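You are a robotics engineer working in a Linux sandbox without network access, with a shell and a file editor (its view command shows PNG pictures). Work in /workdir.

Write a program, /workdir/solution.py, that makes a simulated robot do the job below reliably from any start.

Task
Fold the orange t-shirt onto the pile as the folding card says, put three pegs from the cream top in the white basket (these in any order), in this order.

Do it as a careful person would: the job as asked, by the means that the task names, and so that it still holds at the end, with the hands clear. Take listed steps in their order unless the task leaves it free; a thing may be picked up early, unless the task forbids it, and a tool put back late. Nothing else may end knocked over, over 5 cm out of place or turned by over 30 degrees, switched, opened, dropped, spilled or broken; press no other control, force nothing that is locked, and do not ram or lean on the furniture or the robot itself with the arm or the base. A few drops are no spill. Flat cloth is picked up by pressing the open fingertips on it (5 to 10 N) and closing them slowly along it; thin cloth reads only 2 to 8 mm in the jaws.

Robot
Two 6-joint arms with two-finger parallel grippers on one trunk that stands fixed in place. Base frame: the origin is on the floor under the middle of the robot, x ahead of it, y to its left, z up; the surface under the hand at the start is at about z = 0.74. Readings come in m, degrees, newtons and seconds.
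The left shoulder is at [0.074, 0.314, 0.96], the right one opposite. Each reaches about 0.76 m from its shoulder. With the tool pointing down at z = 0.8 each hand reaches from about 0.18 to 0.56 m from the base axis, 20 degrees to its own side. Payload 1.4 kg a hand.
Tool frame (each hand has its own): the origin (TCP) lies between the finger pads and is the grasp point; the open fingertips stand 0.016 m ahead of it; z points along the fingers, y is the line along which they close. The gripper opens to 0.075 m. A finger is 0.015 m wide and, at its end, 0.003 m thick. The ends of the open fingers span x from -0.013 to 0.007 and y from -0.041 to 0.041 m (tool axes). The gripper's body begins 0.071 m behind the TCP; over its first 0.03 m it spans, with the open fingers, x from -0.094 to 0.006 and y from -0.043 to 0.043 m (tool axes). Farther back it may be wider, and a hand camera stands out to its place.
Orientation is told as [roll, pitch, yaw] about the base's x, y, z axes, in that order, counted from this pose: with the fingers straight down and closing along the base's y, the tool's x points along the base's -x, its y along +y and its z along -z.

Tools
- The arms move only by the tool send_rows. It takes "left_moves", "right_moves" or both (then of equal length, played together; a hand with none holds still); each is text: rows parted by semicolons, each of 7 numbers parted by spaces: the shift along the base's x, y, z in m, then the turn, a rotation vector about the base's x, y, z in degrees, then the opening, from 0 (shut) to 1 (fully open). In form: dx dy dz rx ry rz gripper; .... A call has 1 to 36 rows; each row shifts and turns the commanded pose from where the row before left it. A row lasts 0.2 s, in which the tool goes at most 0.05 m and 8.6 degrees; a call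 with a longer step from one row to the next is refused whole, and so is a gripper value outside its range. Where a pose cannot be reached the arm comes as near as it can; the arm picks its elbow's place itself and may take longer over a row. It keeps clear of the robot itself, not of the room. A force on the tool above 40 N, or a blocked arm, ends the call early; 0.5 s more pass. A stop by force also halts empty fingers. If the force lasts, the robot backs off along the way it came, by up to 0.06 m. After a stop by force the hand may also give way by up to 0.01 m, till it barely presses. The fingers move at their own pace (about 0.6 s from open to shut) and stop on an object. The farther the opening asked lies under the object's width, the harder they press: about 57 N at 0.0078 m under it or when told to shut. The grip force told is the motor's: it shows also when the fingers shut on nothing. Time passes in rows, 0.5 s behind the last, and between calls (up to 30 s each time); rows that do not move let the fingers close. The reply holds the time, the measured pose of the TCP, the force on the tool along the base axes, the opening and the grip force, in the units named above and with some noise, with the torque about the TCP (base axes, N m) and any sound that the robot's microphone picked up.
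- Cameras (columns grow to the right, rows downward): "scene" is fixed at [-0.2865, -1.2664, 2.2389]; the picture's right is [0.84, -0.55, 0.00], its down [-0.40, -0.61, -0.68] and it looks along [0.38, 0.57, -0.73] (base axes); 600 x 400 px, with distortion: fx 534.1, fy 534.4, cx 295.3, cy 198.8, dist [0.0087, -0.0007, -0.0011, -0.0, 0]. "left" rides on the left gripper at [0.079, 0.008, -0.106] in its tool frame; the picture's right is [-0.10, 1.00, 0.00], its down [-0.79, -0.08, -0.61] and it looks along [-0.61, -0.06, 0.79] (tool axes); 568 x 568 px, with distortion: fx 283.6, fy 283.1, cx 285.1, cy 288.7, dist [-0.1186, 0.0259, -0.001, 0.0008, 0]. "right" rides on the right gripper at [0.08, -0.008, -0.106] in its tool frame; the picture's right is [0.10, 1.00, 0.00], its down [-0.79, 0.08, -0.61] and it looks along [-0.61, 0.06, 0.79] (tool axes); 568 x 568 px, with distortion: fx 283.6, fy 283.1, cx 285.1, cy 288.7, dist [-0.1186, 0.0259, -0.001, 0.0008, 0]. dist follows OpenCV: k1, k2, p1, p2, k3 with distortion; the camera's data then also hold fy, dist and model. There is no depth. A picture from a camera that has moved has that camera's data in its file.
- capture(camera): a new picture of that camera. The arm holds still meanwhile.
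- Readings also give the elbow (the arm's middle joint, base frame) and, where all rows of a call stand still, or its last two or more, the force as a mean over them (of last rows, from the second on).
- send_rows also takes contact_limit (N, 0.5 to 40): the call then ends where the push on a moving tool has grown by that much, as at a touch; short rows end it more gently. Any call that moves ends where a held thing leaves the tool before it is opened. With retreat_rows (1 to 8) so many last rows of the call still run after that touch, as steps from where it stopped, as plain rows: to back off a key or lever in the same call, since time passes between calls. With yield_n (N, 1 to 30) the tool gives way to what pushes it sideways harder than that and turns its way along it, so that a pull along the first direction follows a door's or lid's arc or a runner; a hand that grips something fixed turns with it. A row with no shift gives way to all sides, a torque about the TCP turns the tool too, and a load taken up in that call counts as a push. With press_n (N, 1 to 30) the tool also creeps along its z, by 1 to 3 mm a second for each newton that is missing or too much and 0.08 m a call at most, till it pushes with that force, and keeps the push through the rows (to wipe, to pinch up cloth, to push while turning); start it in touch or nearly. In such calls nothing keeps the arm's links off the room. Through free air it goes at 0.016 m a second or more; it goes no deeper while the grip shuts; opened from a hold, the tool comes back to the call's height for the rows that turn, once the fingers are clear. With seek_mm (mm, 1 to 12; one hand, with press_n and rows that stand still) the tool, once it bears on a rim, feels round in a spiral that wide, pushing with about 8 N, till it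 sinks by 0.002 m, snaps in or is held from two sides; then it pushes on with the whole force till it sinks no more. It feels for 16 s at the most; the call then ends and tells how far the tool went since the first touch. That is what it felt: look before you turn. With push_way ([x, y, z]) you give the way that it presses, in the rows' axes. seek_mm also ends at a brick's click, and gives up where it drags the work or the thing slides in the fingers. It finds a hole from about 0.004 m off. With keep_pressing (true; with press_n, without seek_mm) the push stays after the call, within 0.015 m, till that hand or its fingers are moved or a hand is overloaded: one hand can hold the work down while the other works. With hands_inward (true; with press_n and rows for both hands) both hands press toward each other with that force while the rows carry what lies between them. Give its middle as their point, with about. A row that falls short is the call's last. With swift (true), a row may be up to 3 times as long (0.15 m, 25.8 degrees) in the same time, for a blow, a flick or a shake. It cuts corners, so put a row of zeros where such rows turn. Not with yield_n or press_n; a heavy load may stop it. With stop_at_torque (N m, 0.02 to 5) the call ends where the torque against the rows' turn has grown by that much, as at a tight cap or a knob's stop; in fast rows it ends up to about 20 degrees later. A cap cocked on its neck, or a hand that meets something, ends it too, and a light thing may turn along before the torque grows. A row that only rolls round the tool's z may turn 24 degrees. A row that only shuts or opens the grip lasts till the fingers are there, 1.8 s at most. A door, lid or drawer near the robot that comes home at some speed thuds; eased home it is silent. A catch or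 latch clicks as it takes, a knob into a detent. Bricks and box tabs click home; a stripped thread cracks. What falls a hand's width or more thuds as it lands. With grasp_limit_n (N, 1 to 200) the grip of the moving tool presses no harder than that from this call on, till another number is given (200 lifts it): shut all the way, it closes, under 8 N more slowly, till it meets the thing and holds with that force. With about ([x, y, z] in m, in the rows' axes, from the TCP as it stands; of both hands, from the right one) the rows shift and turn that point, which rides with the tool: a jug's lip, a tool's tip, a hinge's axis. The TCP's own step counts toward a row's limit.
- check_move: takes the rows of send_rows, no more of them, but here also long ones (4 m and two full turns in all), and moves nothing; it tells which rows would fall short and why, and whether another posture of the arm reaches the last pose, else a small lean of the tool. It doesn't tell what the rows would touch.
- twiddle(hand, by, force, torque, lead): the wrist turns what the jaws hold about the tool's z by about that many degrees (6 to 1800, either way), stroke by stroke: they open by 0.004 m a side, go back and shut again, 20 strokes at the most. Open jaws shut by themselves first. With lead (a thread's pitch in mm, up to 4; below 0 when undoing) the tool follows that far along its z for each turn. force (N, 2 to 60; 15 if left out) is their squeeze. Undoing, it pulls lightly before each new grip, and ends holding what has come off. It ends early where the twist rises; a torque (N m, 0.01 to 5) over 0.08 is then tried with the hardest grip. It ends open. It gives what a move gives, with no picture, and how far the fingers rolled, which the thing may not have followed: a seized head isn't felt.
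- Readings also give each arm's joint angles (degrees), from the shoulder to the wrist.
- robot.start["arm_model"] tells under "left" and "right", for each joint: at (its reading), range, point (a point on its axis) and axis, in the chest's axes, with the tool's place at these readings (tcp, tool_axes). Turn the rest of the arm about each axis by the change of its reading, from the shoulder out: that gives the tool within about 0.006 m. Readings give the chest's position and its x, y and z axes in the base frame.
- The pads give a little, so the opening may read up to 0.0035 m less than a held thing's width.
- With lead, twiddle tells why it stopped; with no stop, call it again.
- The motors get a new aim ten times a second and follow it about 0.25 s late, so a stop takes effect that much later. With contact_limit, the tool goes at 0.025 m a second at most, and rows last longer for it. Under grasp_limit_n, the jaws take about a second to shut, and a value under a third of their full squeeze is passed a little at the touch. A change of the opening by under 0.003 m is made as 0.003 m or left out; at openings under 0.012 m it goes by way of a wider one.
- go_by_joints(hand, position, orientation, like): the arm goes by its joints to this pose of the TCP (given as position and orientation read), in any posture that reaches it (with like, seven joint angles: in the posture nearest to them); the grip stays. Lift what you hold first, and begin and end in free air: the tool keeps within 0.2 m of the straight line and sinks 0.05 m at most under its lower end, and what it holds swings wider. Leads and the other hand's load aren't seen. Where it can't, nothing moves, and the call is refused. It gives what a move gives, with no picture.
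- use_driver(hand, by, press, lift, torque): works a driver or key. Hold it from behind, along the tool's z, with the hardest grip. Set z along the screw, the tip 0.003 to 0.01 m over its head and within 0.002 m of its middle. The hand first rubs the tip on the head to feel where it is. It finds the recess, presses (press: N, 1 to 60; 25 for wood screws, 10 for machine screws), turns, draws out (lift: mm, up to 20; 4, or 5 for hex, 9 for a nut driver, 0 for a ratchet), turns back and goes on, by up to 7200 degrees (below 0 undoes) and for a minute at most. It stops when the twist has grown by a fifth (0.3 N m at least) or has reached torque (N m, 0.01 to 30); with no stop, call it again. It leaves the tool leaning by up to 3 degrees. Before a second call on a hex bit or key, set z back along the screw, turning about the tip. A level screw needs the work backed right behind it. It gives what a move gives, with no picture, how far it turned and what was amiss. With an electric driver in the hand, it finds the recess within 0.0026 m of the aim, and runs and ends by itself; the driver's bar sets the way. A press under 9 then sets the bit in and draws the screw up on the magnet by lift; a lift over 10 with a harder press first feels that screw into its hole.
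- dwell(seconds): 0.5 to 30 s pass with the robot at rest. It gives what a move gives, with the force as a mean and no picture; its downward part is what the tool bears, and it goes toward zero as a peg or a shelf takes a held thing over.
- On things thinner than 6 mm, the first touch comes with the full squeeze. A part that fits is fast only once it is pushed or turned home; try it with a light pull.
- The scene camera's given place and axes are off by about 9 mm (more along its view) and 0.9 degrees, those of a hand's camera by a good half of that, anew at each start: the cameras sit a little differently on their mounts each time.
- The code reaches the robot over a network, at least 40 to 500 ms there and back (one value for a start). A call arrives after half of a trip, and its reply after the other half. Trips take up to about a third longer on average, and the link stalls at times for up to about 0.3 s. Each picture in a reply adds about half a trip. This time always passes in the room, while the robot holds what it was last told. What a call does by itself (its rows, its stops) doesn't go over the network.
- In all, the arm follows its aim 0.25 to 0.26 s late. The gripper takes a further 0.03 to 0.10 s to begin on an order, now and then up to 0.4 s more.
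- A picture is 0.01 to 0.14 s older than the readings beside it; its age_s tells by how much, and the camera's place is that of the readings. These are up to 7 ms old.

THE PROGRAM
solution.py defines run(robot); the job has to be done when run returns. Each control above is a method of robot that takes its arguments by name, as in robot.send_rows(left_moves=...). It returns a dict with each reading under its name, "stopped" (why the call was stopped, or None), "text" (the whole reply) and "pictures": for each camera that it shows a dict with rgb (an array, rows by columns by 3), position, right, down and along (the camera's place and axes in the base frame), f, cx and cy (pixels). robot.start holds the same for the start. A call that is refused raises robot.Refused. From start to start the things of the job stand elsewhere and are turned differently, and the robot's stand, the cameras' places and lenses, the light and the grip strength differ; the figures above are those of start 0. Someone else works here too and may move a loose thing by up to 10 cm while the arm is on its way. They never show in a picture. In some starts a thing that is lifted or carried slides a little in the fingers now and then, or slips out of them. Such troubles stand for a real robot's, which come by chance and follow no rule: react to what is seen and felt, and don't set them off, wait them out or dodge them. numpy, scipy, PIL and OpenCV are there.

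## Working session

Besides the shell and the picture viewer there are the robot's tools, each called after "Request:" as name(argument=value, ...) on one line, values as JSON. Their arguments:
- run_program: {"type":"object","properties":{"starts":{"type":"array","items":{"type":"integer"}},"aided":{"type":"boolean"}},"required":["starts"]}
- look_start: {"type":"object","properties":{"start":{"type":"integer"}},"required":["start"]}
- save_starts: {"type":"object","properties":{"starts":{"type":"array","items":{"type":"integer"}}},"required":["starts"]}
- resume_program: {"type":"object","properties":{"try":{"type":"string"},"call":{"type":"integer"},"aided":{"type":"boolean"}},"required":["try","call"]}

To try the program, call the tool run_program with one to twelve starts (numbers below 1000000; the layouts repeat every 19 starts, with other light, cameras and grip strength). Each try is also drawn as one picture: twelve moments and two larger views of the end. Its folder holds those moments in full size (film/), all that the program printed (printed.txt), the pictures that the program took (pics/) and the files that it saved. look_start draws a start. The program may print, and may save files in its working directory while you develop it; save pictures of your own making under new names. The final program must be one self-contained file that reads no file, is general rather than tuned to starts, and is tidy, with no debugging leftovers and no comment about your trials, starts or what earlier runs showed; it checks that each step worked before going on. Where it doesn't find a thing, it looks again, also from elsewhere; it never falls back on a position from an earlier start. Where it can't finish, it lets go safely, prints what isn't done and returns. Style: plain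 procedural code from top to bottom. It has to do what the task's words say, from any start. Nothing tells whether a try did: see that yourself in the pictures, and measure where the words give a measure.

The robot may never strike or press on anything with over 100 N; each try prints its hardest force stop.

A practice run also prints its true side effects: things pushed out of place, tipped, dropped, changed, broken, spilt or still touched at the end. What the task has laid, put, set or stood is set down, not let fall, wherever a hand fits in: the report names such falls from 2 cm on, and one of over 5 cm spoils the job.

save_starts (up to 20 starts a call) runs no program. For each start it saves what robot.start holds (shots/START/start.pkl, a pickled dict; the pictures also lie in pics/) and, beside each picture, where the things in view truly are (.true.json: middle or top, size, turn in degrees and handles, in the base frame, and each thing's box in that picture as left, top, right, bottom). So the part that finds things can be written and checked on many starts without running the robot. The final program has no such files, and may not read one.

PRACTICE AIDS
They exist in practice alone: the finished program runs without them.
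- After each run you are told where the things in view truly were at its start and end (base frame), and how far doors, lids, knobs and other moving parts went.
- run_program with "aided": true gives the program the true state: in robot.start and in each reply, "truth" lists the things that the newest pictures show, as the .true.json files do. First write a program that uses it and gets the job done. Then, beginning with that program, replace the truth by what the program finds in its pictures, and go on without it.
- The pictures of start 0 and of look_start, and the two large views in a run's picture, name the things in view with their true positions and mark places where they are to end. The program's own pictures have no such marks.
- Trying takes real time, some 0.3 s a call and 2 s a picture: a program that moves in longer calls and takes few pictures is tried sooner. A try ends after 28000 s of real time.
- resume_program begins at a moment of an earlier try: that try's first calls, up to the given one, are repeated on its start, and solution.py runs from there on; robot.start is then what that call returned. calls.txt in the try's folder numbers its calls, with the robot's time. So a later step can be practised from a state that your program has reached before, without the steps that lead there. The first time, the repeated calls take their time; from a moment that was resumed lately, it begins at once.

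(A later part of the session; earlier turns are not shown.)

```bash
cd /workdir && cat cloth.py fold.py
```

```text
# ---------------------------------------------------------------- cloth

def nudge(job, shifts, count=1):
    """Shifts the hands' commands, but not their goals."""
    shifts = {hand: np.clip(shift, -0.02 * count, 0.02 * count) for hand, shift in shifts.items()}
    job["reply"] = job["robot"].send_rows(**{hand + "_moves": row_text([np.r_[shift / count, 0, 0, 0, job[hand]["grip"]]] * count)
                                             for hand, shift in shifts.items()})
    for hand, shift in shifts.items():
        job[hand]["command"] = (job[hand]["command"][0] + shift, job[hand]["command"][1])
        if job["reply"]["stopped"] or "approached as far" in job["reply"]["text"]:
            job[hand]["command"] = read_pose(job["reply"], hand)


def settle(job, hands, tolerance=0.003, tries=2, weights=(1, 1, 1)):
    """Shifts the command by what the soft joints have fallen short of the goal."""
    for _ in range(tries):
        misses = {hand: (job[hand]["goal"][0] - true_pose(job, hand)[0]) * weights for hand in hands}
        if max(np.linalg.norm(miss) for miss in misses.values()) < tolerance:
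            return
        nudge(job, misses)


def give(job, hand, xy):
    """How far the soft arm gives way upward there, in m for each newton."""
    return 0.0062 * np.linalg.norm(xy[:2] - job[hand]["base"])


def bear(job, hands, force):
    """Moves the command till the fingertips press down with about this force."""
    for _ in range(3):
        missing = {hand: force - job["reply"][hand + "_force"][2] for hand in hands}
        say("bear", missing)
        if max(abs(value) for value in missing.values()) < 2.0:
            return
        nudge(job, {hand: -UP * missing[hand] * give(job, hand, job[hand]["goal"][0]) for hand in hands})


def squeeze(job, hands):
    """Shuts the fingers slowly."""
    job["reply"] = job["robot"].send_rows(**{hand + "_moves": row_text(
        [[0, 0, 0, 0, 0, 0, job[hand]["grip"] * share] for share in (0.75, 0.5, 0.28, 0)]) for hand in hands})
    for hand in hands:
        job[hand]["grip"] = 0.0
    return {hand: job["reply"][hand + "_width"] for hand in hands}


def carry(job, paths):
    """As play, but goes on from where a passing stop has left the hands."""
    for _ in range(3):
        if play(job, paths):
            return True
        if not job["reply"]["stopped"]:
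            return False
        gaps = sum(np.linalg.norm([pose[0] - job[hand]["goal"][0] for pose in path], axis=1) for hand, path in paths.items())
        paths = {hand: path[int(gaps.argmin()):] for hand, path in paths.items()}
    return False


def level_pinch(job, hand, xy, yaw, end):
    """Tool axes that close along a level line across yaw, leaning about that line as little as the reach allows.

    The wrist has to keep this yaw as far as the place end. Returns the lean and the axes, or None.
    """
    out, out_at_end = bearing(xy - job[hand]["base"]), bearing(end - job[hand]["base"])
    ways = [way for way in sorted((yaw, yaw + np.pi), key=lambda angle: abs(wrap(angle - out)))
            if abs(wrap(way - out_at_end)) < 1.85]
    for lean in np.arange(0, 0.73, 0.04):
        for way in ways:
            axes = tool_axes(way, lean * np.sign(np.cos(way - out)))
            if reaches(job, hand, at(xy, CLOTH), axes, 0.1) and reaches(job, hand, at(xy, CLOTH + 0.04), axes):
                return lean, axes
    return None


def lift_off(job, hands, height=0.04):
    move(job, (0.03, {hand: (true_pose(job, hand)[0] + height * UP, None, None) for hand in hands}))


def touch_down(job, places, force, top=CLOTH, aim=True):
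    """places gives each hand (middle between the fingers, axes, opening in m)."""
    move(job, (0.045, {hand: (at(xy, top + 0.04), axes, opening / FULL_OPEN) for hand, (xy, axes, opening) in places.items()}),
         (0.02, {hand: (at(place[0], top + 0.006), None, None) for hand, place in places.items()}))
    say("above", *miss(job, places))
    settle(job, places, weights=(1, 1, 0), tries=aim)
    nudge(job, {hand: -UP * (0.004 + (force + 2) * give(job, hand, place[0])) for hand, place in places.items()}, 3)
    bear(job, places, force)
    say("down", *miss(job, places))


def pinch(job, grasps, top=CLOTH):
    touch_down(job, grasps, 9, top)
    widths = squeeze(job, grasps)
    say("pinched", widths, *miss(job, grasps))
    return widths


def track(views, frame, outline, sides=None, z=CLOTH, spread=(0.03, 0.03, 0.1)):
    """Fits the frame so that the views show these sides of the outline; also returns how many edge points agree."""
    seen = []
    for view in views:
        points, normals = edges_on_table(view, z)
        rays = points - view["place"]
        seen.append((points, normals, rays, (rays ** 2).sum(1) / -rays[:, 2] / view["f"]))
    prior = np.r_[spread, [0.004] * 3 * len(views)] ** -2.0
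    x = np.zeros(len(prior))
    for near in (0.02, 0.02, 0.012, 0.008, 0.005, 0.003, 0.002):
        normal, pull, agreeing = np.diag(prior), -x * prior, 0
        for k, (points, normals, rays, pixel) in enumerate(seen):
            error, facing, gap = match_outline(frame + x[:3], outline, points, normals, sides)
            lever = points[:, :2] - frame[:2] - x[:2]
            slope = np.zeros((len(points), len(x)))
            slope[:, :3] = -np.c_[facing, lever[:, 0] * facing[:, 1] - lever[:, 1] * facing[:, 0]]
            slope[:, 3 + 3 * k:6 + 3 * k] = np.cross(rays, np.c_[facing, -(facing * rays[:, :2]).sum(1) / rays[:, 2]])
            error = error + slope[:, 3:] @ x[3:]
            weight = 1 / (1 + (gap / (near + 2 * pixel)) ** 2) ** 2 / (4 * pixel + 1.5 * near) ** 2
            normal += slope.T @ (slope * weight[:, None])
            pull -= slope.T @ (error * weight)
            agreeing += int((gap < near + 2 * pixel).sum())
        x += np.linalg.solve(normal, pull)
    return frame + x[:3], agreeing


def miss(job, hands):
    out = []
    for h in hands:
        tip, axes = true_pose(job, h)
        out += [h[0], np.round((tip - job[h]["goal"][0]) * 1000, 1), "rot", np.round(np.degrees(axes.T @ turn_vector(axes @ job[h]["goal"][1].T)), 1)]
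    return out


def overview(job, xy, tag):
    views = visit(job, {hand: ([max(xy[0] - 0.03, 0.26), xy[1] + SIDE[hand] * 0.13, 0.96], 0.0, 0.04) for hand in HANDS})
    for v in views: keep(tag, v)
    return views


def clip_outline(outline, side, limit):
    """The outline with what lies beyond v = side * limit folded away."""
    points = []
    for a, b in zip(outline, np.roll(outline, -1, 0)):
        da, db = side * a[1] - limit, side * b[1] - limit
        if da <= 0:
            points.append(a)
        if da * db < 0:
            points.append(a + (b - a) * da / (da - db))
    return np.array(points)


def sides_within(outline, side, limit):
    return np.minimum(side * outline[:, 1], side * np.roll(outline, -1, 0)[:, 1]) < limit - 1e-6


def fold_line(views, frame, side, z=TABLE + 0.005):
    """How far from the shirt's middle line the fold on this side lies, as a function of u."""
    found = []
    for view in views:
        points, normals = edges_on_table(view, z)
        uv = to_frame(frame, points) * [1, side]
        found.append(uv[(side * normals @ heading(frame[2] + np.pi / 2) > 0.85) & (np.abs(uv[:, 0] - 0.21) < 0.19)
                        & (np.abs(uv[:, 1] - 0.09) < 0.07)])
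    u, v = np.vstack(found).T
    if len(u) < 20:
        raise Trouble("a fold is not to be seen")
    line = np.array([0.0, np.median(v)])
    for near in (0.03, 0.015, 0.008, 0.005):
        line = np.polyfit(u, v, 1, w=1 / (1 + ((v - np.polyval(line, u)) / near) ** 2))
    return np.poly1d(line)


def survey(job):
    """Finds the flat shirt and calibrates arms and cameras on it."""
    views = visit(job, {"left": ([0.30, 0.12, 1.02], -0.4, 0.25), "right": ([0.30, -0.27, 1.02], 0.3, 0.25)})
    shirt, seen = find_shirt(views)
    shirt, agreeing = calibrate(job, views, shirt)
    x, y = to_world(shirt, [0.23, 0.0])
    for dx, dy, z, yaw, lean in ((-0.10, 0.36, 0.98, 1.2, 0.2), (0.0, 0.2, 0.87, 1.0, 0.2), (-0.13, 0.15, 0.86, 0.0, 0.0),
                                 (-0.12, 0.16, 0.93, -0.5, 0.0)):
        views += visit(job, {hand: ([x + dx, y + SIDE[hand] * dy, z], -SIDE[hand] * yaw, lean) for hand in HANDS})
        if len(views) == 4:
            views.append(look(job, "scene"))
    shirt, agreeing = calibrate(job, views, shirt)
    spots = {hand: within_reach(job, hand, at([x - 0.08, y + SIDE[hand] * 0.12], CLOTH), tool_axes(0.0)) for hand in HANDS}
    touch_down(job, {hand: (tip[:2], axes, 0.0) for hand, (tip, axes) in spots.items()}, 9, aim=False)
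    shirt, agreeing = calibrate(job, views, shirt, [(hand, read_joints(job["reply"], hand)) for hand in HANDS])
    say("calibrated", agreeing, [true_pose(job, hand)[0] for hand in HANDS], [job[hand]["mount"][3:] for hand in HANDS])
    lift_off(job, HANDS)
    return shirt, agreeing, views



HALF_WIDTH = 0.092
PINCH = 0.036
MIDDLE = np.array([0.22, 0.0])
VAR = dict(k=0.7, last=0.015, twist=0, sweep=0, along=0, endlean=0)


def flap_grasps(job, shirt, side):
    """For each hand: the pinch at the hem's corner or the sleeve's tip, and the point of the shirt that it carries."""
    hem, sleeve = ("right", "left") if np.sin(shirt[2]) > 0 else ("left", "right")
    flip = np.array([1, side])
    parts = {hem: ([0.013, 0.1525], [0.013, 0.1205], [0.0, -1.0], (0.0, 0.2, -0.2, 0.4, -0.4)),
             sleeve: ([0.3362, 0.2408], [0.337, 0.188], [-0.87, -0.5], (0.28, 0.0, 0.5, -0.26, 0.7, -0.52))}
    if VAR["along"]:
        d = VAR["along"] * np.array([-0.87, -0.5])
        parts[sleeve] = (parts[sleeve][0] + d, parts[sleeve][1] + d, parts[sleeve][2], (-0.26, 0.0, -0.52, 0.28, 0.5))
    grasps, held = {}, {}
    for hand, (spot, carried, inward, slants) in parts.items():
        end = to_world(shirt, [carried[0], side * (2 * HALF_WIDTH - carried[1] - 0.04)])
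        best = np.inf
        for inset in np.arange(0, 0.05, 0.004):
            for slant in slants:
                cost = 40 * inset + 0.7 * abs(slant - slants[0])
                xy = to_world(shirt, (spot + inset * np.array(inward)) * flip)
                found = level_pinch(job, hand, xy, shirt[2] - side * slant, end) if cost < best else None
                if found and cost + found[0] < best:
                    best, grasps[hand], held[hand] = cost + found[0], (xy, found[1], PINCH), carried + inset * np.array(inward)
                    note = (hand, inset, slant, "lean", round(np.degrees(found[0])), "yaw", round(np.degrees(bearing(found[1][:, 1])) - 90))
        if hand not in grasps:
            raise Trouble("a side of the shirt is out of reach")
        say("grasp", *note)
    return grasps, held


def let_go(job, hands, onward, opening=0.3):
    """Opens the fingers a little and strokes the cloth that they held out flat."""
    here = {hand: job[hand]["goal"] for hand in hands}
    steps = ((0.001, 0.001), (0.003, 0.001), (0.005, 0.001), (0.015, 0.002), (0.028, 0.005), (0.04, 0.015), (0.04, 0.04))
    carry(job, {hand: [within_reach(job, hand, here[hand][0] + at(d * onward, z), here[hand][1], 0.4) + (opening,)
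                       for d, z in steps] for hand in hands})


def fold_flap(job, shirt, side, fold):
    flip = np.array([1, side])
    grasps, held = flap_grasps(job, shirt, side)
    pinch(job, grasps)
    start = {hand: to_frame(shirt, true_pose(job, hand)[0]) * flip for hand in HANDS}
    sleeve = max(HANDS, key=lambda hand: held[hand][0])

    def pose(hand, t):
        share = t / np.pi
        u, v = held[hand]
        axis = fold(u) + 0.010
        r = (start[hand][1] - axis) * (1 - share) + (v - fold(u)) * share
        uv = np.array([start[hand][0] * (1 - share) + u * share, axis + r * np.cos(t)])
        k = VAR["k"] if hand == sleeve else 0.7
        z = CLOTH + 0.005 + (k * (1 - 0.28 * share) * r + 0.008) * np.sin(t) + VAR["last"] * (hand == sleeve) * share ** 3
        upright = tool_axes(bearing(grasps[hand][1][:, 1]) - np.pi / 2 + side * VAR["twist"] * (hand == sleeve))
        if VAR["endlean"] and side * np.sin(shirt[2]) < 0:
            upright = turn([0, -VAR["endlean"], 0]) @ upright
        axes = between((0, grasps[hand][1], 0), (0, upright, 0), share)[1]
        return within_reach(job, hand, at(to_world(shirt, uv * flip), z), axes, 0.8) + (0.0,)

    carry(job, {hand: [pose(hand, t) for t in np.linspace(0.2, np.pi, 14)] for hand in HANDS})
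    say("end", *miss(job, HANDS))
    settle(job, HANDS, tries=1)
    say("settled", *miss(job, HANDS))
    onward = -side * heading(shirt[2] + np.pi / 2)
    let_go(job, HANDS, onward)
    shirt = shirt + np.r_[-0.008 * onward, 0]
    return shirt


def slide(job, holds, frames, top=CLOTH + 0.003, opening=0.008, force=4):
    """Presses on the cloth and slides it through the frames; holds gives each hand its spot, first yaw and lean."""
    def place(hand, frame, spot):
        _, yaw, lean = holds[hand]
        axes = turn([-SIDE[hand] * lean, 0, 0]) @ tool_axes(yaw + frame[2] - frames[0][2])
        tip, axes = within_reach(job, hand, at(to_world(frame, spot), CLOTH), axes, 0.8)
        return tip[:2], axes, opening
    first = {hand: place(hand, frames[0], holds[hand][0]) for hand in holds}
    touch_down(job, first, force, top)
    paths = {}
    for hand in holds:
        touch = true_pose(job, hand)[0][2]
        depth = (job["reply"][hand + "_position"][2] - job[hand]["command"][0][2]) / give(job, hand, job[hand]["goal"][0])
        places = [place(hand, frame, to_frame(frames[0], first[hand][0])) for frame in frames[1:]]
        paths[hand] = [(at(xy, touch - depth * give(job, hand, xy)), axes, opening / FULL_OPEN) for xy, axes, _ in places]
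    play(job, paths)
    say("slid", *miss(job, holds))
    settle(job, holds, tries=1, weights=(1, 1, 0))
    say("slid", *miss(job, holds))
    lift_off(job, holds, top - CLOTH + 0.04)


def frames_between(first, last, lead=lambda share: share):
    """Frames that take the shirt's middle from one to the other while it turns evenly."""
    swing = wrap(last[2] - first[2])
    a, b = to_world(first, MIDDLE), to_world(last, MIDDLE)
    count = int(np.linalg.norm(b - a) / 0.02 + abs(swing) / 0.12) + 2
    return [frame_at(a + lead(share) * (b - a), first[2] + share * swing) for share in np.linspace(0, 1, count)]


def frame_at(middle, angle):
    return np.r_[middle - MIDDLE[0] * heading(angle), angle]


def side_folds(job):
    shirt, agreeing, views = survey(job)
    job["first"] = shirt.copy()
    if truth("orange t-shirt"):
        job["true0"] = truth_frame(truth("orange t-shirt"))
    mark(job, "survey", shirt=shirt)
    side = np.sign(to_frame(shirt, np.zeros(2))[1])
    hem, sleeve = ("right", "left") if np.sin(shirt[2]) > 0 else ("left", "right")
    edge = job["edge"] = to_world(shirt, OUTLINE)[:, 0].min() - 0.02
    shirt = fold_flap(job, shirt, side, np.poly1d([HALF_WIDTH]))
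    base = clip_outline(OUTLINE, side, 0.04)
    used = sides_within(base, side, 0.04)
    views = overview(job, to_world(shirt, [0.22, 0]), "near4")
    new, n = track(views, shirt, base, used)
    near = fold_line(views, new, side)
    say("NEAR", (new - shirt) * 1000, n, near([0, 0.42]))
    shirt = new
    mark(job, "near", shirt=shirt)
    middle = to_world(shirt, [0.22, 0])
    angle = np.sign(np.sin(shirt[2])) * np.pi / 2
    goal = np.r_[[max(edge + HALF_WIDTH, 0.31), middle[1]] - 0.22 * heading(angle), shirt[2] + wrap(angle - shirt[2])]
    slide(job, {hand: ([u, side * (near(u) - 0.03)], -SIDE[hand], 0.0) for hand, u in ((hem, 0.05), (sleeve, 0.34))},
          frames_between(shirt, goal))
    views = overview(job, to_world(goal, [0.22, 0]), "slid1")
    shirt, n = track(views, goal, base, used)
    near = fold_line(views, shirt, side)
    say("SLID", (shirt - goal) * 1000, n, near([0, 0.42]))
    mark(job, "slid", shirt=shirt)
    shirt = fold_flap(job, shirt, -side, np.poly1d([HALF_WIDTH]))
    views = overview(job, to_world(shirt, [0.22, 0]), "far4")
    say("FAR", fold_line(views, shirt, side)([0, 0.42]), fold_line(views, shirt, -side)([0, 0.42]), (truth("orange t-shirt") or {}).get("size"))
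    strip = measure_strip(views, shirt)
    mark(job, "far", shirt=strip)
    return strip


def measure_strip(views, shirt):
    """The frame of the shirt with both sides folded in: from the middle of its hem along its middle line."""
    middle = (fold_line(views, shirt, 1) - fold_line(views, shirt, -1)) / 2
    strip = np.r_[to_world(shirt, [0, middle(0)]), shirt[2] + np.arctan(middle(1) - middle(0))]
    outline = clip_outline(clip_outline(OUTLINE, 1, HALF_WIDTH), -1, HALF_WIDTH)
    fitted, agreeing = track(views, strip, outline)
    return np.r_[to_world(strip, [to_frame(strip, fitted[:2])[0], 0]), strip[2]]
```

```bash
cd /workdir && cat half.py xfer.py e13.py dev.py
```

```text
STRIP = clip_outline(clip_outline(OUTLINE, 1, HALF_WIDTH), -1, HALF_WIDTH)
SHOULDERS = 0.4312
END_GRIP = np.array([0.015, 0.068])


def from_near_end(strip):
    """The strip's frame counted from the end that is to be lifted, or back again."""
    return np.r_[to_world(strip, [SHOULDERS, 0]), wrap(strip[2] + np.pi)] if VAR["collar"] else strip


def end_poses(strip, u, z):
    """Both hands side by side over the strip's edges, leaning away from each other."""
    return {hand: (at(to_world(strip, [u, SIDE[hand] * END_GRIP[1]]), z), tool_axes(strip[2] - SIDE[hand] * np.pi / 2, 0.45))
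            for hand in HANDS}


def strain(job, poses):
    """How far the hands have to lean and fall short for these poses."""
    worst = 0.0
    for hand, (tip, axes) in poses.items():
        try:
            place, leaned = within_reach(job, hand, tip, axes, 0.7)
        except Trouble:
            return np.inf
        worst = max(worst, np.linalg.norm(turn_vector(leaned @ axes.T)) + 40 * np.linalg.norm(place - tip))
    return worst


def folding_place(job):
    """Where both hands reach the strip's two ends best, within the room that the flat shirt took."""
    best, home = (np.inf, None), to_world(job["first"], MIDDLE)
    for angle in np.arange(0, 0.61, 0.15) * -np.sign(home[1]):
        for y in home[1] + np.arange(-0.08, 0.081, 0.02):
            strip = frame_at([0.0, y], angle)
            strip[0] += max(job["edge"] + 0.01 - to_world(strip, STRIP)[:, 0].min(),
                            0.245 - min(tip[0] for tip, _ in end_poses(strip, END_GRIP[0], CLOTH).values()))
            if np.abs(to_frame(job["first"], to_world(strip, STRIP))[:, 0] - MIDDLE[0]).max() < 0.2:
                cost = (max(strain(job, end_poses(strip, END_GRIP[0], CLOTH)), strain(job, end_poses(strip, VAR["landing"] + 0.02, CLOTH + 0.03)))
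                        + 0.2 * abs(angle) + 0.5 * abs(y - home[1]))
                best = min(best, (cost, strip), key=lambda pair: pair[0])
    say("folding place", best)
    return best[1]


def steady_yaw(job, hand, spot, first, last):
    """The yaw to begin with so that the wrist has most room to turn with the cloth."""
    return np.mean([bearing(to_world(frame, spot) - job[hand]["base"]) for frame in (first, last)]) - wrap(last[2] - first[2]) / 2


def turn_strip(job, strip):
    goal, first = folding_place(job), from_near_end(strip)
    near, far = ("right", "left") if np.sin(first[2]) > 0 else ("left", "right")
    holds = {hand: ([u, SIDE[hand] * 0.06], steady_yaw(job, hand, [u, SIDE[hand] * 0.06], first, goal), lean)
             for hand, u, lean in ((near, 0.11, 0.4), (far, 0.34, 0.0))}
    slide(job, holds, frames_between(first, goal, lambda share: np.sin(share * np.pi / 2)))
    views = overview(job, to_world(goal, [0.12, 0]), "turned")
    goal = from_near_end(goal)
    strip = measure_strip(views, track(views, goal, STRIP, z=TABLE + 0.005)[0])
    say("TURNED", (strip - goal) * 1000, fold_line(views, strip, 1)([0, 0.42]), fold_line(views, strip, -1)([0, 0.42]))
    return strip


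def half_fold(job, strip):
    strip = from_near_end(strip)
    grasps = {}
    for hand, (tip, axes) in end_poses(strip, END_GRIP[0], CLOTH).items():
        lean = next(lean for lean in np.arange(0.45, 0.9, 0.04) if lean > 0.75 or inverse(job[hand], tip, tool_axes(strip[2] - SIDE[hand] * np.pi / 2, lean))[1] > 0.1)
        grasps[hand] = (tip[:2], tool_axes(strip[2] - SIDE[hand] * np.pi / 2, lean), PINCH)
    pinch(job, grasps)
    r = (VAR["landing"] - END_GRIP[0]) / 2
    paths = {hand: [] for hand in HANDS}
    for t in np.linspace(0.15, np.pi, VAR["rows"]):
        u, z = r * (1 - np.cos(t)), VAR["hk"] * r * np.sin(t)
        if VAR["tri"]:
            u = 2 * r * t / np.pi
            z = VAR["hk"] * min(u, 2 * r - u, 0.93 * r) + 0.015 * np.sin(t) ** 0.5
        for hand, pose in end_poses(strip, END_GRIP[0] + u, CLOTH + 0.005 + z + 0.012 * t / np.pi).items():
            paths[hand].append(within_reach(job, hand, *pose, 0.7) + (0.0,))
    carry(job, paths)
    say("half end", *miss(job, HANDS))
    settle(job, HANDS, tries=1)
    let_go(job, HANDS, heading(strip[2]))
    return np.r_[to_world(strip, [(VAR["landing"] + END_GRIP[0]) / 2 + 0.012, 0]), strip[2]]


PACKET = np.array([[0, 0.092], [0.225, 0.092], [0.225, -0.092], [0, -0.092]])
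PILE_TOP = TABLE + 0.042


def view_pose(job, hand, xy, yaw, height=0.34):
    """A pose from which the hand's camera, so high over the table, shows this place clear of the fingers."""
    for lean in np.arange(0, 1.0, 0.04):
        axes = tool_axes(yaw, lean)
        camera = at(xy - height * np.tan(lean + 0.22) * heading(yaw), TABLE + height)
        tip = camera + axes @ [-0.08, 0, 0.106 + TIP]
        if reaches(job, hand, tip, axes, 0.08):
            return tip, axes
    raise Trouble("a place cannot be looked at")


def look_at(job, hand, xy, yaw, height=0.34, tag=None):
    move(job, (0.045, {hand: view_pose(job, hand, xy, yaw, height) + (1.0,)}), (0.045, {}))
    view = look(job, hand)
    keep(tag, view)
    return view


def measure_packet(views, packet):
    fitted, n = track(views, packet, PACKET, np.array([True, False, True, True]), z=TABLE + 0.013)
    say("PACKET", (fitted - packet) * 1000, n)
    return fitted


def lag_of(job, hand):
    return job[hand]["command"][0] - command_for(job[hand], *job[hand]["goal"])[0]


def stage(job, packet, goal):
    """Slides the packet to this frame with the right hand's open fingers."""
    spot = [0.11, 0.0]
    slide(job, {"right": (spot, packet[2], 0.0)}, [packet + s * (goal - packet) for s in np.linspace(0, 1, int(np.linalg.norm(goal[:2] - packet[:2]) / 0.02 + abs(goal[2] - packet[2]) / 0.1) + 2)],
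          CLOTH + 0.012, 0.074, 4)
    return measure_packet([look_at(job, "right", to_world(goal, [0.1, 0]), goal[2], tag="staged")], goal)


def tow(job, packet, pile):
    hand, opening, over = "right", 0.04, not VAR["collar"]
    inset = 0.092 - opening / 2 + 0.005
    goal = np.r_[to_world(pile, [-0.113, 0]), pile[2]]
    spot = to_world(packet, [0.115, inset if over else -inset])
    end = to_world(goal, [0.115, -inset - 0.006])
    lean, axes = level_pinch(job, hand, spot, packet[2], end)
    yaw = bearing(axes[:, 1]) - np.pi / 2
    pinch(job, {hand: (spot, axes, opening)}, CLOTH + 0.004)
    onward, high = heading(pile[2] - np.pi / 2), PILE_TOP + VAR["lift"]
    if over:
        way = [(to_world(packet, [0.115, -0.092 + 0.16 * np.cos(t)]), CLOTH + 0.01 + VAR["ph"] * np.sin(t)) for t in np.linspace(0.15, 2.4, 14)]
    else:
        way = [(to_world(packet, [0.115, -inset + d]), TABLE + 0.005 + s * (high - TABLE - 0.005)) for d, s in ((0.002, 0.15), (0.006, 0.35), (0.008, 0.6), (0.004, 0.85), (-0.008, 1.0))]
    rest = np.linalg.norm(end - way[-1][0])
    way += [(way[-1][0] + s * (end - way[-1][0]), high) for s in np.linspace(0, 1, int(rest / 0.02) + 1)[1:]]
    way += [(end + d * onward, PILE_TOP + z) for d, z in ((-0.008, 0.7 * VAR["lift"]), (-0.014, 0.4 * VAR["lift"]), (-0.012, 0.014), (-0.005, 0.008), (0.004, 0.006))]
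    path = [within_reach(job, hand, at(xy, z), tool_axes(yaw + s * wrap(pile[2] - packet[2])), 0.9) + (0.0,) for (xy, z), s in zip(way, np.linspace(0, 1, len(way)))]
    for part, tag in ((path[:9], "tow1"), (path[9:14], "tow2"), (path[14:], "tow3")):
        carry(job, {hand: part})
        snap(job, tag, "left")
    say("laid", *miss(job, [hand]))
    nudge(job, {hand: 0.6 * (job[hand]["goal"][0] - true_pose(job, hand)[0])})
    say("laid", *miss(job, [hand]))
    snap(job, "tow4", "right")
    lag = lag_of(job, hand)
    tip, axes = job[hand]["goal"]
    play(job, {hand: [(tip + lag + at(d * onward, z), axes, g) for d, z, g in ((0, 0.002, 0.2), (0.002, 0.004, 0.4), (0.004, 0.006, 0.55), (0.008, 0.008, 0.55), (0.014, 0.02, 0.55), (0.016, 0.06, 0.55))]})


def final_views(job, pile, tag):
    for dy in (0, 0.3, -0.3):
        look_at(job, "right", pile[:2], pile[2] + dy, 0.32, tag)
    t = truth("orange t-shirt")
    say("DONE", tag, t and (round(t["top_z"] - 0.782, 4), round(t["centre"][2] - 0.782, 4)))
    snap(job, tag + "side", "left")



def true_pile(job):
    piles = [t for _, _, r in LOG for t in r.get("truth", []) if t["name"] == "folded orange t-shirt" and "centre" in t and t["centre"][2] > 0.76]
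    t = piles[-1]
    return np.r_[to_world(job["first"], to_frame(job["true0"], np.array(t["centre"][:2]))), wrap(np.radians(t["yaw"] + 90) + wrap(job["first"][2] - job["true0"][2]))]


def observer(job, xy):
    move(job, (0.045, {"left": within_reach(job, "left", np.array([0.42, max(xy[1] + 0.33, -0.05), 0.92]), tool_axes(-1.5, 0.25)) + (1.0,)}))


A = dict(collar=False, landing=0.39, tri=False, hk=0.6, rows=22)
B = dict(collar=True, landing=0.429, tri=False, hk=0.6, rows=22)
VARIANTS = {
    132: dict(A, ph=0.15, lift=0.05), 34: dict(A, ph=0.11, lift=0.05, endlean=0.5),
    38: dict(B, tri=True, hk=1.0, lift=0.05), 60: dict(B, lift=0.07, endlean=0.5), 36: dict(B, hk=0.35, lift=0.05, k=0.9), 27: dict(B, hk=0.9, rows=14, lift=0.07, k=0.9, endlean=0.5)}


def run(robot):
    job = begin(robot)
    VAR.update(VARIANTS.get(start_number(), VARIANTS[38]))
    say("variant", VAR)
    strip = side_folds(job)
    strip = turn_strip(job, strip)
    mark(job, "turned", shirt=strip)
    packet = half_fold(job, strip)
    lift = {hand: within_reach(job, hand, at(to_world(packet, [0.0, SIDE[hand] * 0.2]), 0.92), tool_axes(0.0)) + (1.0,) for hand in HANDS}
    move(job, (0.045, lift))
    observer(job, to_world(packet, [0.0, 0.05]))
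    packet = measure_packet([look_at(job, "right", to_world(packet, [0.1, 0]), packet[2], tag="packet")], packet)
    mark(job, "half", shirt=packet)
    look_at(job, "right", true_pile(job)[:2], true_pile(job)[2], tag="pile")
    pile = job["pile"] = true_pile(job)
    packet = stage(job, packet, np.r_[to_world(pile, [-0.113, 0.25 if VAR["collar"] else 0.42]), pile[2]])
    mark(job, "staged", shirt=packet)
    observer(job, packet[:2])
    tow(job, packet, pile)
    final_views(job, pile, "done")
    say("PILE MOVED", (true_pile(job) - pile) * 1000)


# ================================================================ development only
import os, pickle, time, sys, traceback
np.set_printoptions(precision=4, suppress=True, linewidth=200)
LOG, T0, JOB = [], time.time(), {}
def say(*a):
    with open("say.txt", "a") as f: print(*a, file=f)
class Spy:
    def __init__(self, robot):
        self.robot, self.start, self.n, self.refused = robot, robot.start, 0, robot.Refused
        self.Refused = robot.Refused
        LOG.append(("start", {}, robot.start))
    def __getattr__(self, name):
        def call(**kw):
            r = getattr(self.robot, name)(**kw); self.n += 1
            LOG.append((name, kw, r))
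            if "t" in r:
                extra = [l for l in r["text"].split("\n") if any(w in l for w in ("reach", "sound", "heard", "itself", "left the", "slid"))]
                say(f"  #{self.n} {name} {[k for k in kw if 'moves' not in k]} t={r['t']} wall={time.time()-T0:.0f} stop={r['stopped']}", *[f"| {h[0]} {r[h+'_position']} F{r[h+'_force']} w{r[h+'_width']} {r[h+'_gripper_force']}" for h in HANDS if h + "_moves" in kw], *extra)
            return r
        return call
def start_number():
    return int(os.getcwd().split("start")[-1].split("_")[0])
def truth(name):
    for _, _, r in LOG[::-1]:
        for t in r.get("truth", []):
            if t["name"] == name and "centre" in t: return t
def truth_frame(T):
    c = np.array(T['own_corners'])[:, :2]; o = (c[0] + c[1]) / 2; u = (c[2] + c[3]) / 2 - o
    v = (c[0] - c[1]) + (c[3] - c[2]); u2 = np.array([v[1], -v[0]]); u = u2 * np.sign(u2 @ u)
    return np.r_[o, bearing(u)]
SHOTS = []
def snap(job, tag, *names):
    out = []
    for n in names:
        v = look(job, n); out.append(v)
        keep(tag, v)
    return out
def keep(tag, v):
    SHOTS.append((tag, {k: x for k, x in v.items() if k not in ("smooth", "edges")}))
def mark(job, tag, **extra):
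    state = {k: v for k, v in job.items() if k not in ("robot", "reply")}
    pickle.dump((job["robot"].n, state, extra), open(f"mark_{tag}.pkl", "wb"))
    say("MARK", tag, "call", job["robot"].n)
_run = run
def run(robot):
    try:
        _run(Spy(robot))
    except Exception:
        say(traceback.format_exc()); print(traceback.format_exc()[-300:])
    finally:
        pickle.dump(SHOTS, open("shots.pkl", "wb"))
        pickle.dump([(a, b, {k: v for k, v in c.items() if k != "pictures"}) for a, b, c in LOG], open("log.pkl", "wb"))
def mock_patch(m):
    global track, fold_line
    fold_line = lambda *a, **k: np.poly1d([0.092])
    track = lambda views, frame, *a, **k: (frame, 100)
```

View /workdir/v/a.png

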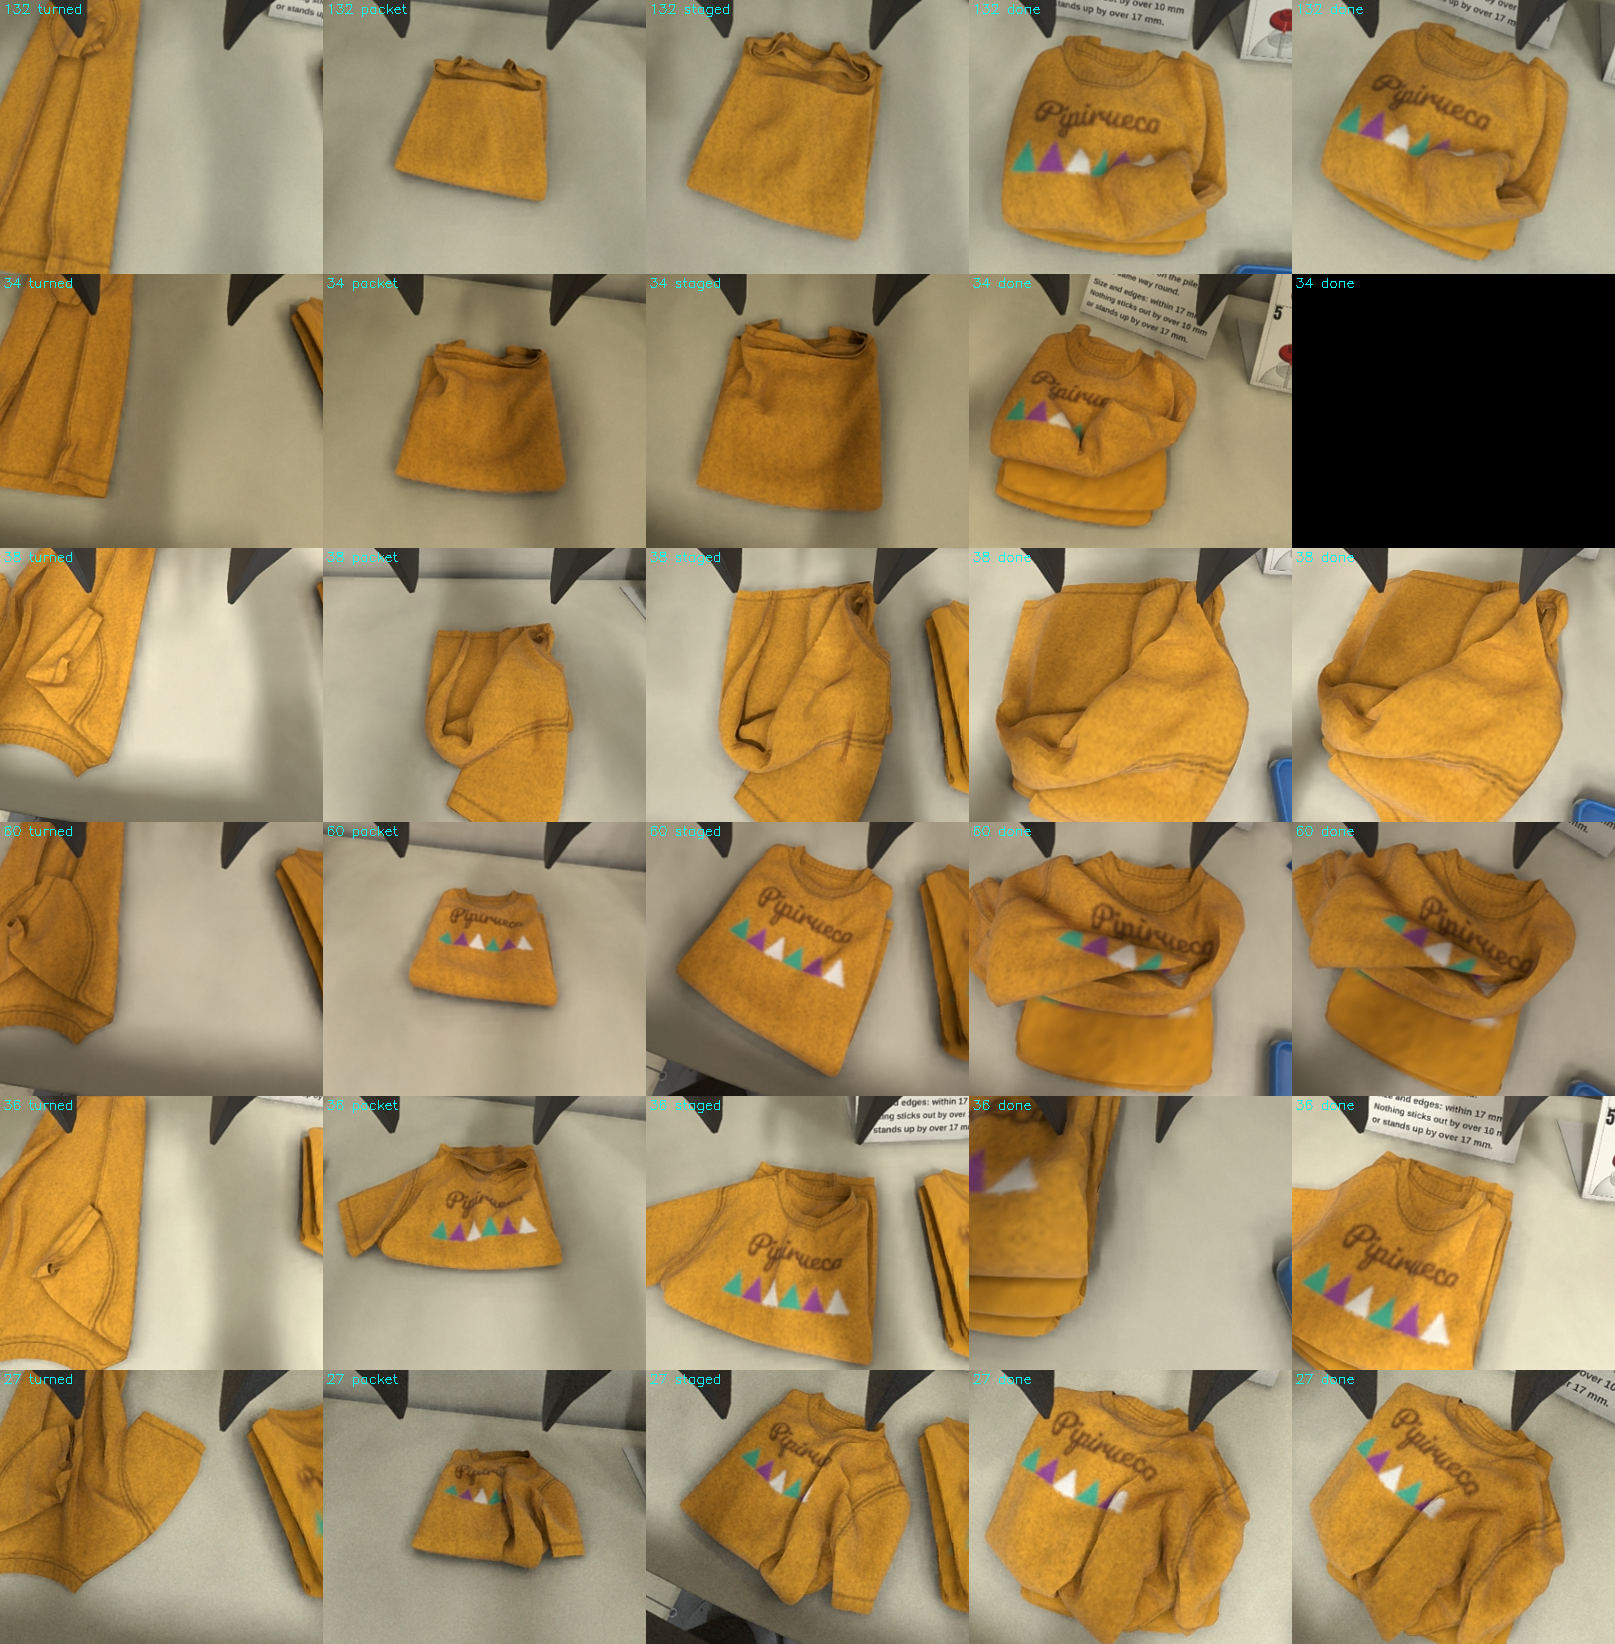

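View /workdir/v/b.png

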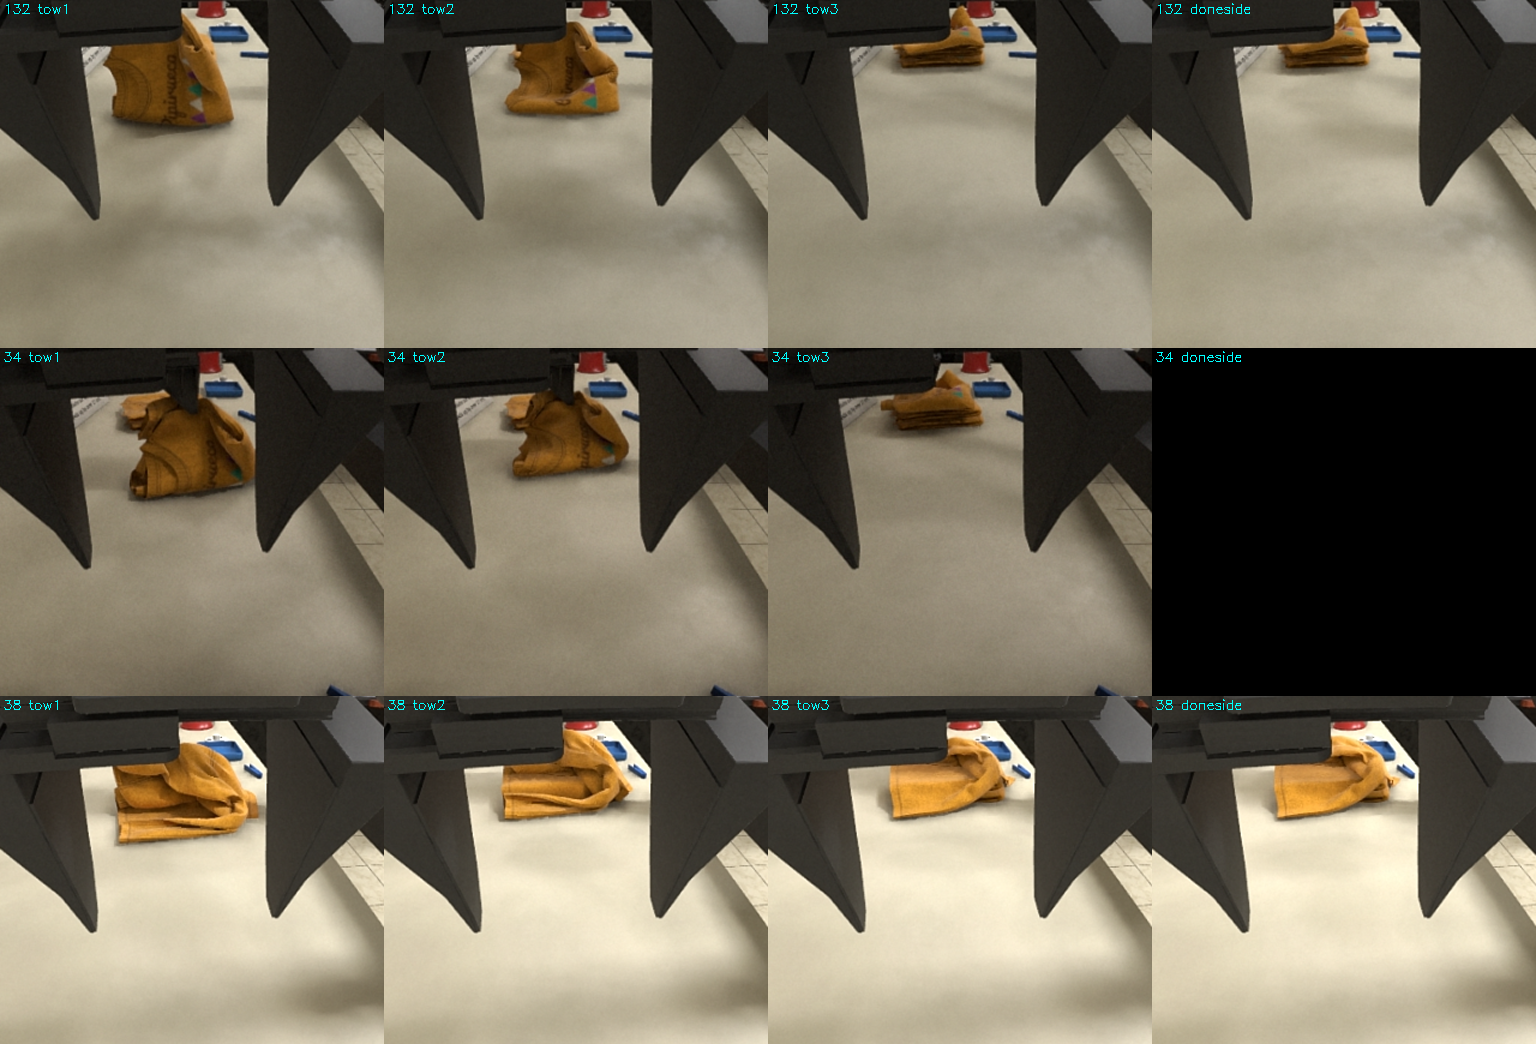

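```bash
cd /workdir && cat row.py obs.py top.py tr.py mock.py; ls runs | tail -20; ls runs/017_start60 runs/017_start60/film; nproc; free -g
```

```text
# row.py out zoom y0,y1,x0,x1 tag[:cam[:index]],.. runs... : one row a run, one shot a tag
import sys,pickle
from core import *
out,z=sys.argv[1],float(sys.argv[2]); y0,y1,x0,x1=map(int,sys.argv[3].split(',')); R=[]
for run in sys.argv[5:]:
    S=pickle.load(open(run+'/shots.pkl','rb')); T=[]
    for sp in sys.argv[4].split(','):
        tag,cam,i=(sp.split(':')+['',''])[:3]
        V=[v for t,v in S if t==tag and v['name']!='scene' and (not cam or v['name']==cam)]
        im=V[int(i or 0)]['rgb'] if len(V)>int(i or 0) else np.zeros((568,568,3),np.uint8)
        im=np.ascontiguousarray(cv2.resize(im[::-1,::-1][y0:y1,x0:x1],None,fx=z,fy=z,interpolation=cv2.INTER_CUBIC))
        cv2.putText(im,run.split('start')[-1]+' '+tag,(3,13),0,0.45,(0,255,255),1); T.append(im)
    R.append(np.hstack(T))
cv2.imwrite(out,np.vstack(R)[:,:,::-1])
# obs.py out cols zoom y0,y1,x0,x1 tags runs... : upright crops of hand-camera shots
import sys,pickle
from core import *
out,nc,z=sys.argv[1],int(sys.argv[2]),float(sys.argv[3]); y0,y1,x0,x1=map(int,sys.argv[4].split(',')); T=[]
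for run in sys.argv[6:]:
    S=pickle.load(open(run+'/shots.pkl','rb'))
    for sp in sys.argv[5].split(','):
        tag,_,cam=sp.partition(':')
        for t,v in S:
            if t==tag and v['name']!='scene' and (not cam or v['name']==cam):
                im=np.ascontiguousarray(cv2.resize(v['rgb'][::-1,::-1][y0:y1,x0:x1],None,fx=z,fy=z,interpolation=cv2.INTER_CUBIC))
                cv2.putText(im,run.split('start')[-1]+' '+t+' '+v['name'][0],(3,13),0,0.45,(0,255,255),1); T.append(im)
while len(T)%nc: T.append(T[0]*0)
cv2.imwrite(out,np.vstack([np.hstack(T[i:i+nc]) for i in range(0,len(T),nc)])[:,:,::-1])
# top.py out cols cell tags runs... : mosaic top view of all views with a tag (fingers masked)
import sys,pickle,os
from core import *
XR=eval(os.environ.get('XR','(0.17,0.62)'));YR=eval(os.environ.get('YR','(-0.28,0.3)'));Z=float(os.environ.get('Z',.748))
out,nc,cell=sys.argv[1],int(sys.argv[2]),float(sys.argv[3]);T=[]
for run in sys.argv[5:]:
    S=pickle.load(open(run+'/shots.pkl','rb'))
    for tag in sys.argv[4].split(','):
        G=grid(np.zeros(3),XR,YR,cell); best=np.full(G.shape[:2],-1e9); im=np.zeros(G.shape[:2]+(3,),np.uint8)
        for t,v in S:
            if t!=tag: continue
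            c=sample(v,v['rgb'],G,Z); dark=cv2.dilate((c.max(-1)<70).astype(np.uint8),np.ones((5,5)))
            sc=-np.linalg.norm(G-v['place'][:2],axis=-1)-dark*5; m=sc>best; im[m]=c[m]; best[m]=sc[m]
        im=np.ascontiguousarray(im[::-1,::-1]); cv2.putText(im,run.split('start')[-1]+' '+tag,(3,13),0,0.45,(0,255,255),1); T.append(im)
while len(T)%nc: T.append(T[0]*0)
cv2.imwrite(out,np.vstack([np.hstack(T[i:i+nc]) for i in range(0,len(T),nc)])[:,:,::-1])
# tr.py runs... : truth of the shirt at each mark and at the end
import pickle,sys,re,numpy as np
for run in sys.argv[1:]:
    L=pickle.load(open(run+'/log.pkl','rb')); marks=dict(re.findall(r'MARK (\w+) call (\d+)',open(run+'/say.txt').read())); marks['end']=len(L)-1
    o=[]
    for tag,n in marks.items():
        for a,b,c in L[:int(n)+1][::-1]:
            T=[t for t in c.get('truth',[]) if t['name']=='orange t-shirt' and 'centre' in t]
            if T: t=T[0]; o.append(f"{tag} {1000*(t['centre'][2]-.74):.0f}/{1000*(t['top_z']-.74):.0f}"); break
    print(run[-9:],' | '.join(o),'open',t['lies_open'])
# kinematic mock: python3 mock.py startnumber...  (runs solution.py in /tmp/mock_startN)
import sys,os,pickle,copy,importlib.util,shutil
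import core as C
from core import *
from lay import things,tframe
class Refused(Exception): pass
class Mock:
    Refused=Refused
    def __init__(s,n):
        s.start=pickle.load(open(f'/workdir/shots/{n%19}/start.pkl','rb')); os.chdir('/workdir'); s.things=things(n%19)
        s.arm={h:make_arm(s.start,h) for h in HANDS}; s.pose={h:read_pose(s.start,h) for h in HANDS}; s.grip={h:1. for h in HANDS}; s.t=0
        s.cam={h:(s.pose[h][1].T@(np.array(p['position'])-s.pose[h][0]), s.pose[h][1].T@np.array([p['right'],p['down'],p['along']]).T) for h in HANDS for p in [s.start['pictures'][h]]}
        s.shirt=[tframe(t) for t in s.things if 'own_corners' in t][0]
        s.q={h:read_joints(s.start,h) for h in HANDS}; s.start['truth']=s.things
    def ik(s,h,pose):
        a=s.arm[h]; q,room=inverse(a,pose[0]+TIP*pose[1][:,2],pose[1]); q[3]-=WRIST_SAG*np.sin(np.sum((q-SQUARE_ARM)[1:4])); return q,room
    def reply(s,text=''):
        r={'t':round(s.t,1),'stopped':None,'text':text,'pictures':{}}
        for h in HANDS:
            q=np.zeros(7); q[JOINTS]=np.degrees(s.q[h]); p,a=forward(s.arm[h],s.q[h])[:2]
            r.update({h+'_position':list(np.round(p,4)),h+'_orientation':list(Rotation.from_matrix(a@DOWN).as_euler('xyz',degrees=True)),h+'_force':[0,0,max(0,(CLOTH-(p+TIP*a[:,2])[2])/(0.0062*np.linalg.norm(p[:2]-s.arm[h]['base'])))],h+'_width':max(0.003,s.grip[h]*.075),h+'_gripper_force':50,h+'_joint angles':list(q)})
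        return r
    def send_rows(s,**kw):
        text=''
        for h in HANDS:
            if h+'_moves' not in kw: continue
            rows=np.array([[float(x) for x in r.split()] for r in kw[h+'_moves'].split(';')]); assert len(rows)<=36
            for i,r in enumerate(rows):
                assert np.linalg.norm(r[:3])<=.05 and np.linalg.norm(r[3:6])<=8.6 and 0<=r[6]<=1,r
                s.pose[h]=(s.pose[h][0]+r[:3],turn(np.radians(r[3:6]))@s.pose[h][1]); s.grip[h]=r[6]
                q,room=s.ik(h,s.pose[h]); s.q[h]=q
                if room<-0.005: text+=f'\n{h} out of reach row {i} room {room:.3f} q {np.degrees(q).round()}'
        s.t+=.2*len(rows)+.5
        if text: print('  REACH',round(s.t,1),text.split('\n')[1])
        return s.reply(text)
    def capture(s,camera):
        p=dict(s.start['pictures'][camera])
        if camera in HANDS:
            t,a=forward(s.arm[camera],s.q[camera])[:2]; A=a@s.cam[camera][1]; p.update(position=t+a@s.cam[camera][0],right=A[:,0],down=A[:,1],along=A[:,2])
            t,a=true_forward(s.arm[camera],s.q[camera])[:2]; v=dict(p,place=t+a@s.cam[camera][0],axes=a@s.cam[camera][1])
            im=np.full((568,568,3),(170,165,150),np.uint8)
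            P=to_world(s.shirt,np.vstack([np.linspace(a,b,20) for a,b in zip(OUTLINE,np.roll(OUTLINE,-1,0))])); px=project(v,np.c_[P,np.full(len(P),CLOTH)])
            cv2.fillPoly(im,[np.round(px[px[:,0]>-999]*8).astype(np.int32)],(200,120,20),shift=3); p['rgb']=im
        return {'pictures':{camera:p},'text':'','stopped':None}
for n in map(int,sys.argv[1:]):
    m=Mock(n); d=f'/tmp/mock_start{n}'; shutil.rmtree(d,ignore_errors=True); os.makedirs(d); os.chdir(d)
    spec=importlib.util.spec_from_file_location('sol','/workdir/solution.py'); M=importlib.util.module_from_spec(spec); spec.loader.exec_module(M)
    if hasattr(M,'mock_patch'): M.mock_patch(m)
    print('start',n); M.run(m); print('  t',round(m.t,1))
011_start37
011_start56
011_start6
011_start75
012_start1
013_start113
013_start17
013_start19
013_start35
013_start41
013_start94
014_start113
015_start113
016_start113
017_start132
017_start27
017_start34
017_start36
017_start38
017_start60
runs/017_start60:
calls.txt
film
film.png
log.pkl
mark_far.pkl
mark_half.pkl
mark_near.pkl
mark_slid.pkl
mark_staged.pkl
mark_survey.pkl
mark_turned.pkl
pics
printed.txt
say.txt
shots.pkl
solution.py

runs/017_start60/film:
00_0s.png
01_11s.png
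02_22s.png
03_37s.png
04_49s.png
05_69s.png
06_90s.png
07_110s.png
08_124s.png
09_140s.png
10_161s.png
11_176s.png
2
               total        used        free      shared  buff/cache   available
Mem:               3           0           3           0           0           3
Swap:              0           0           0
```

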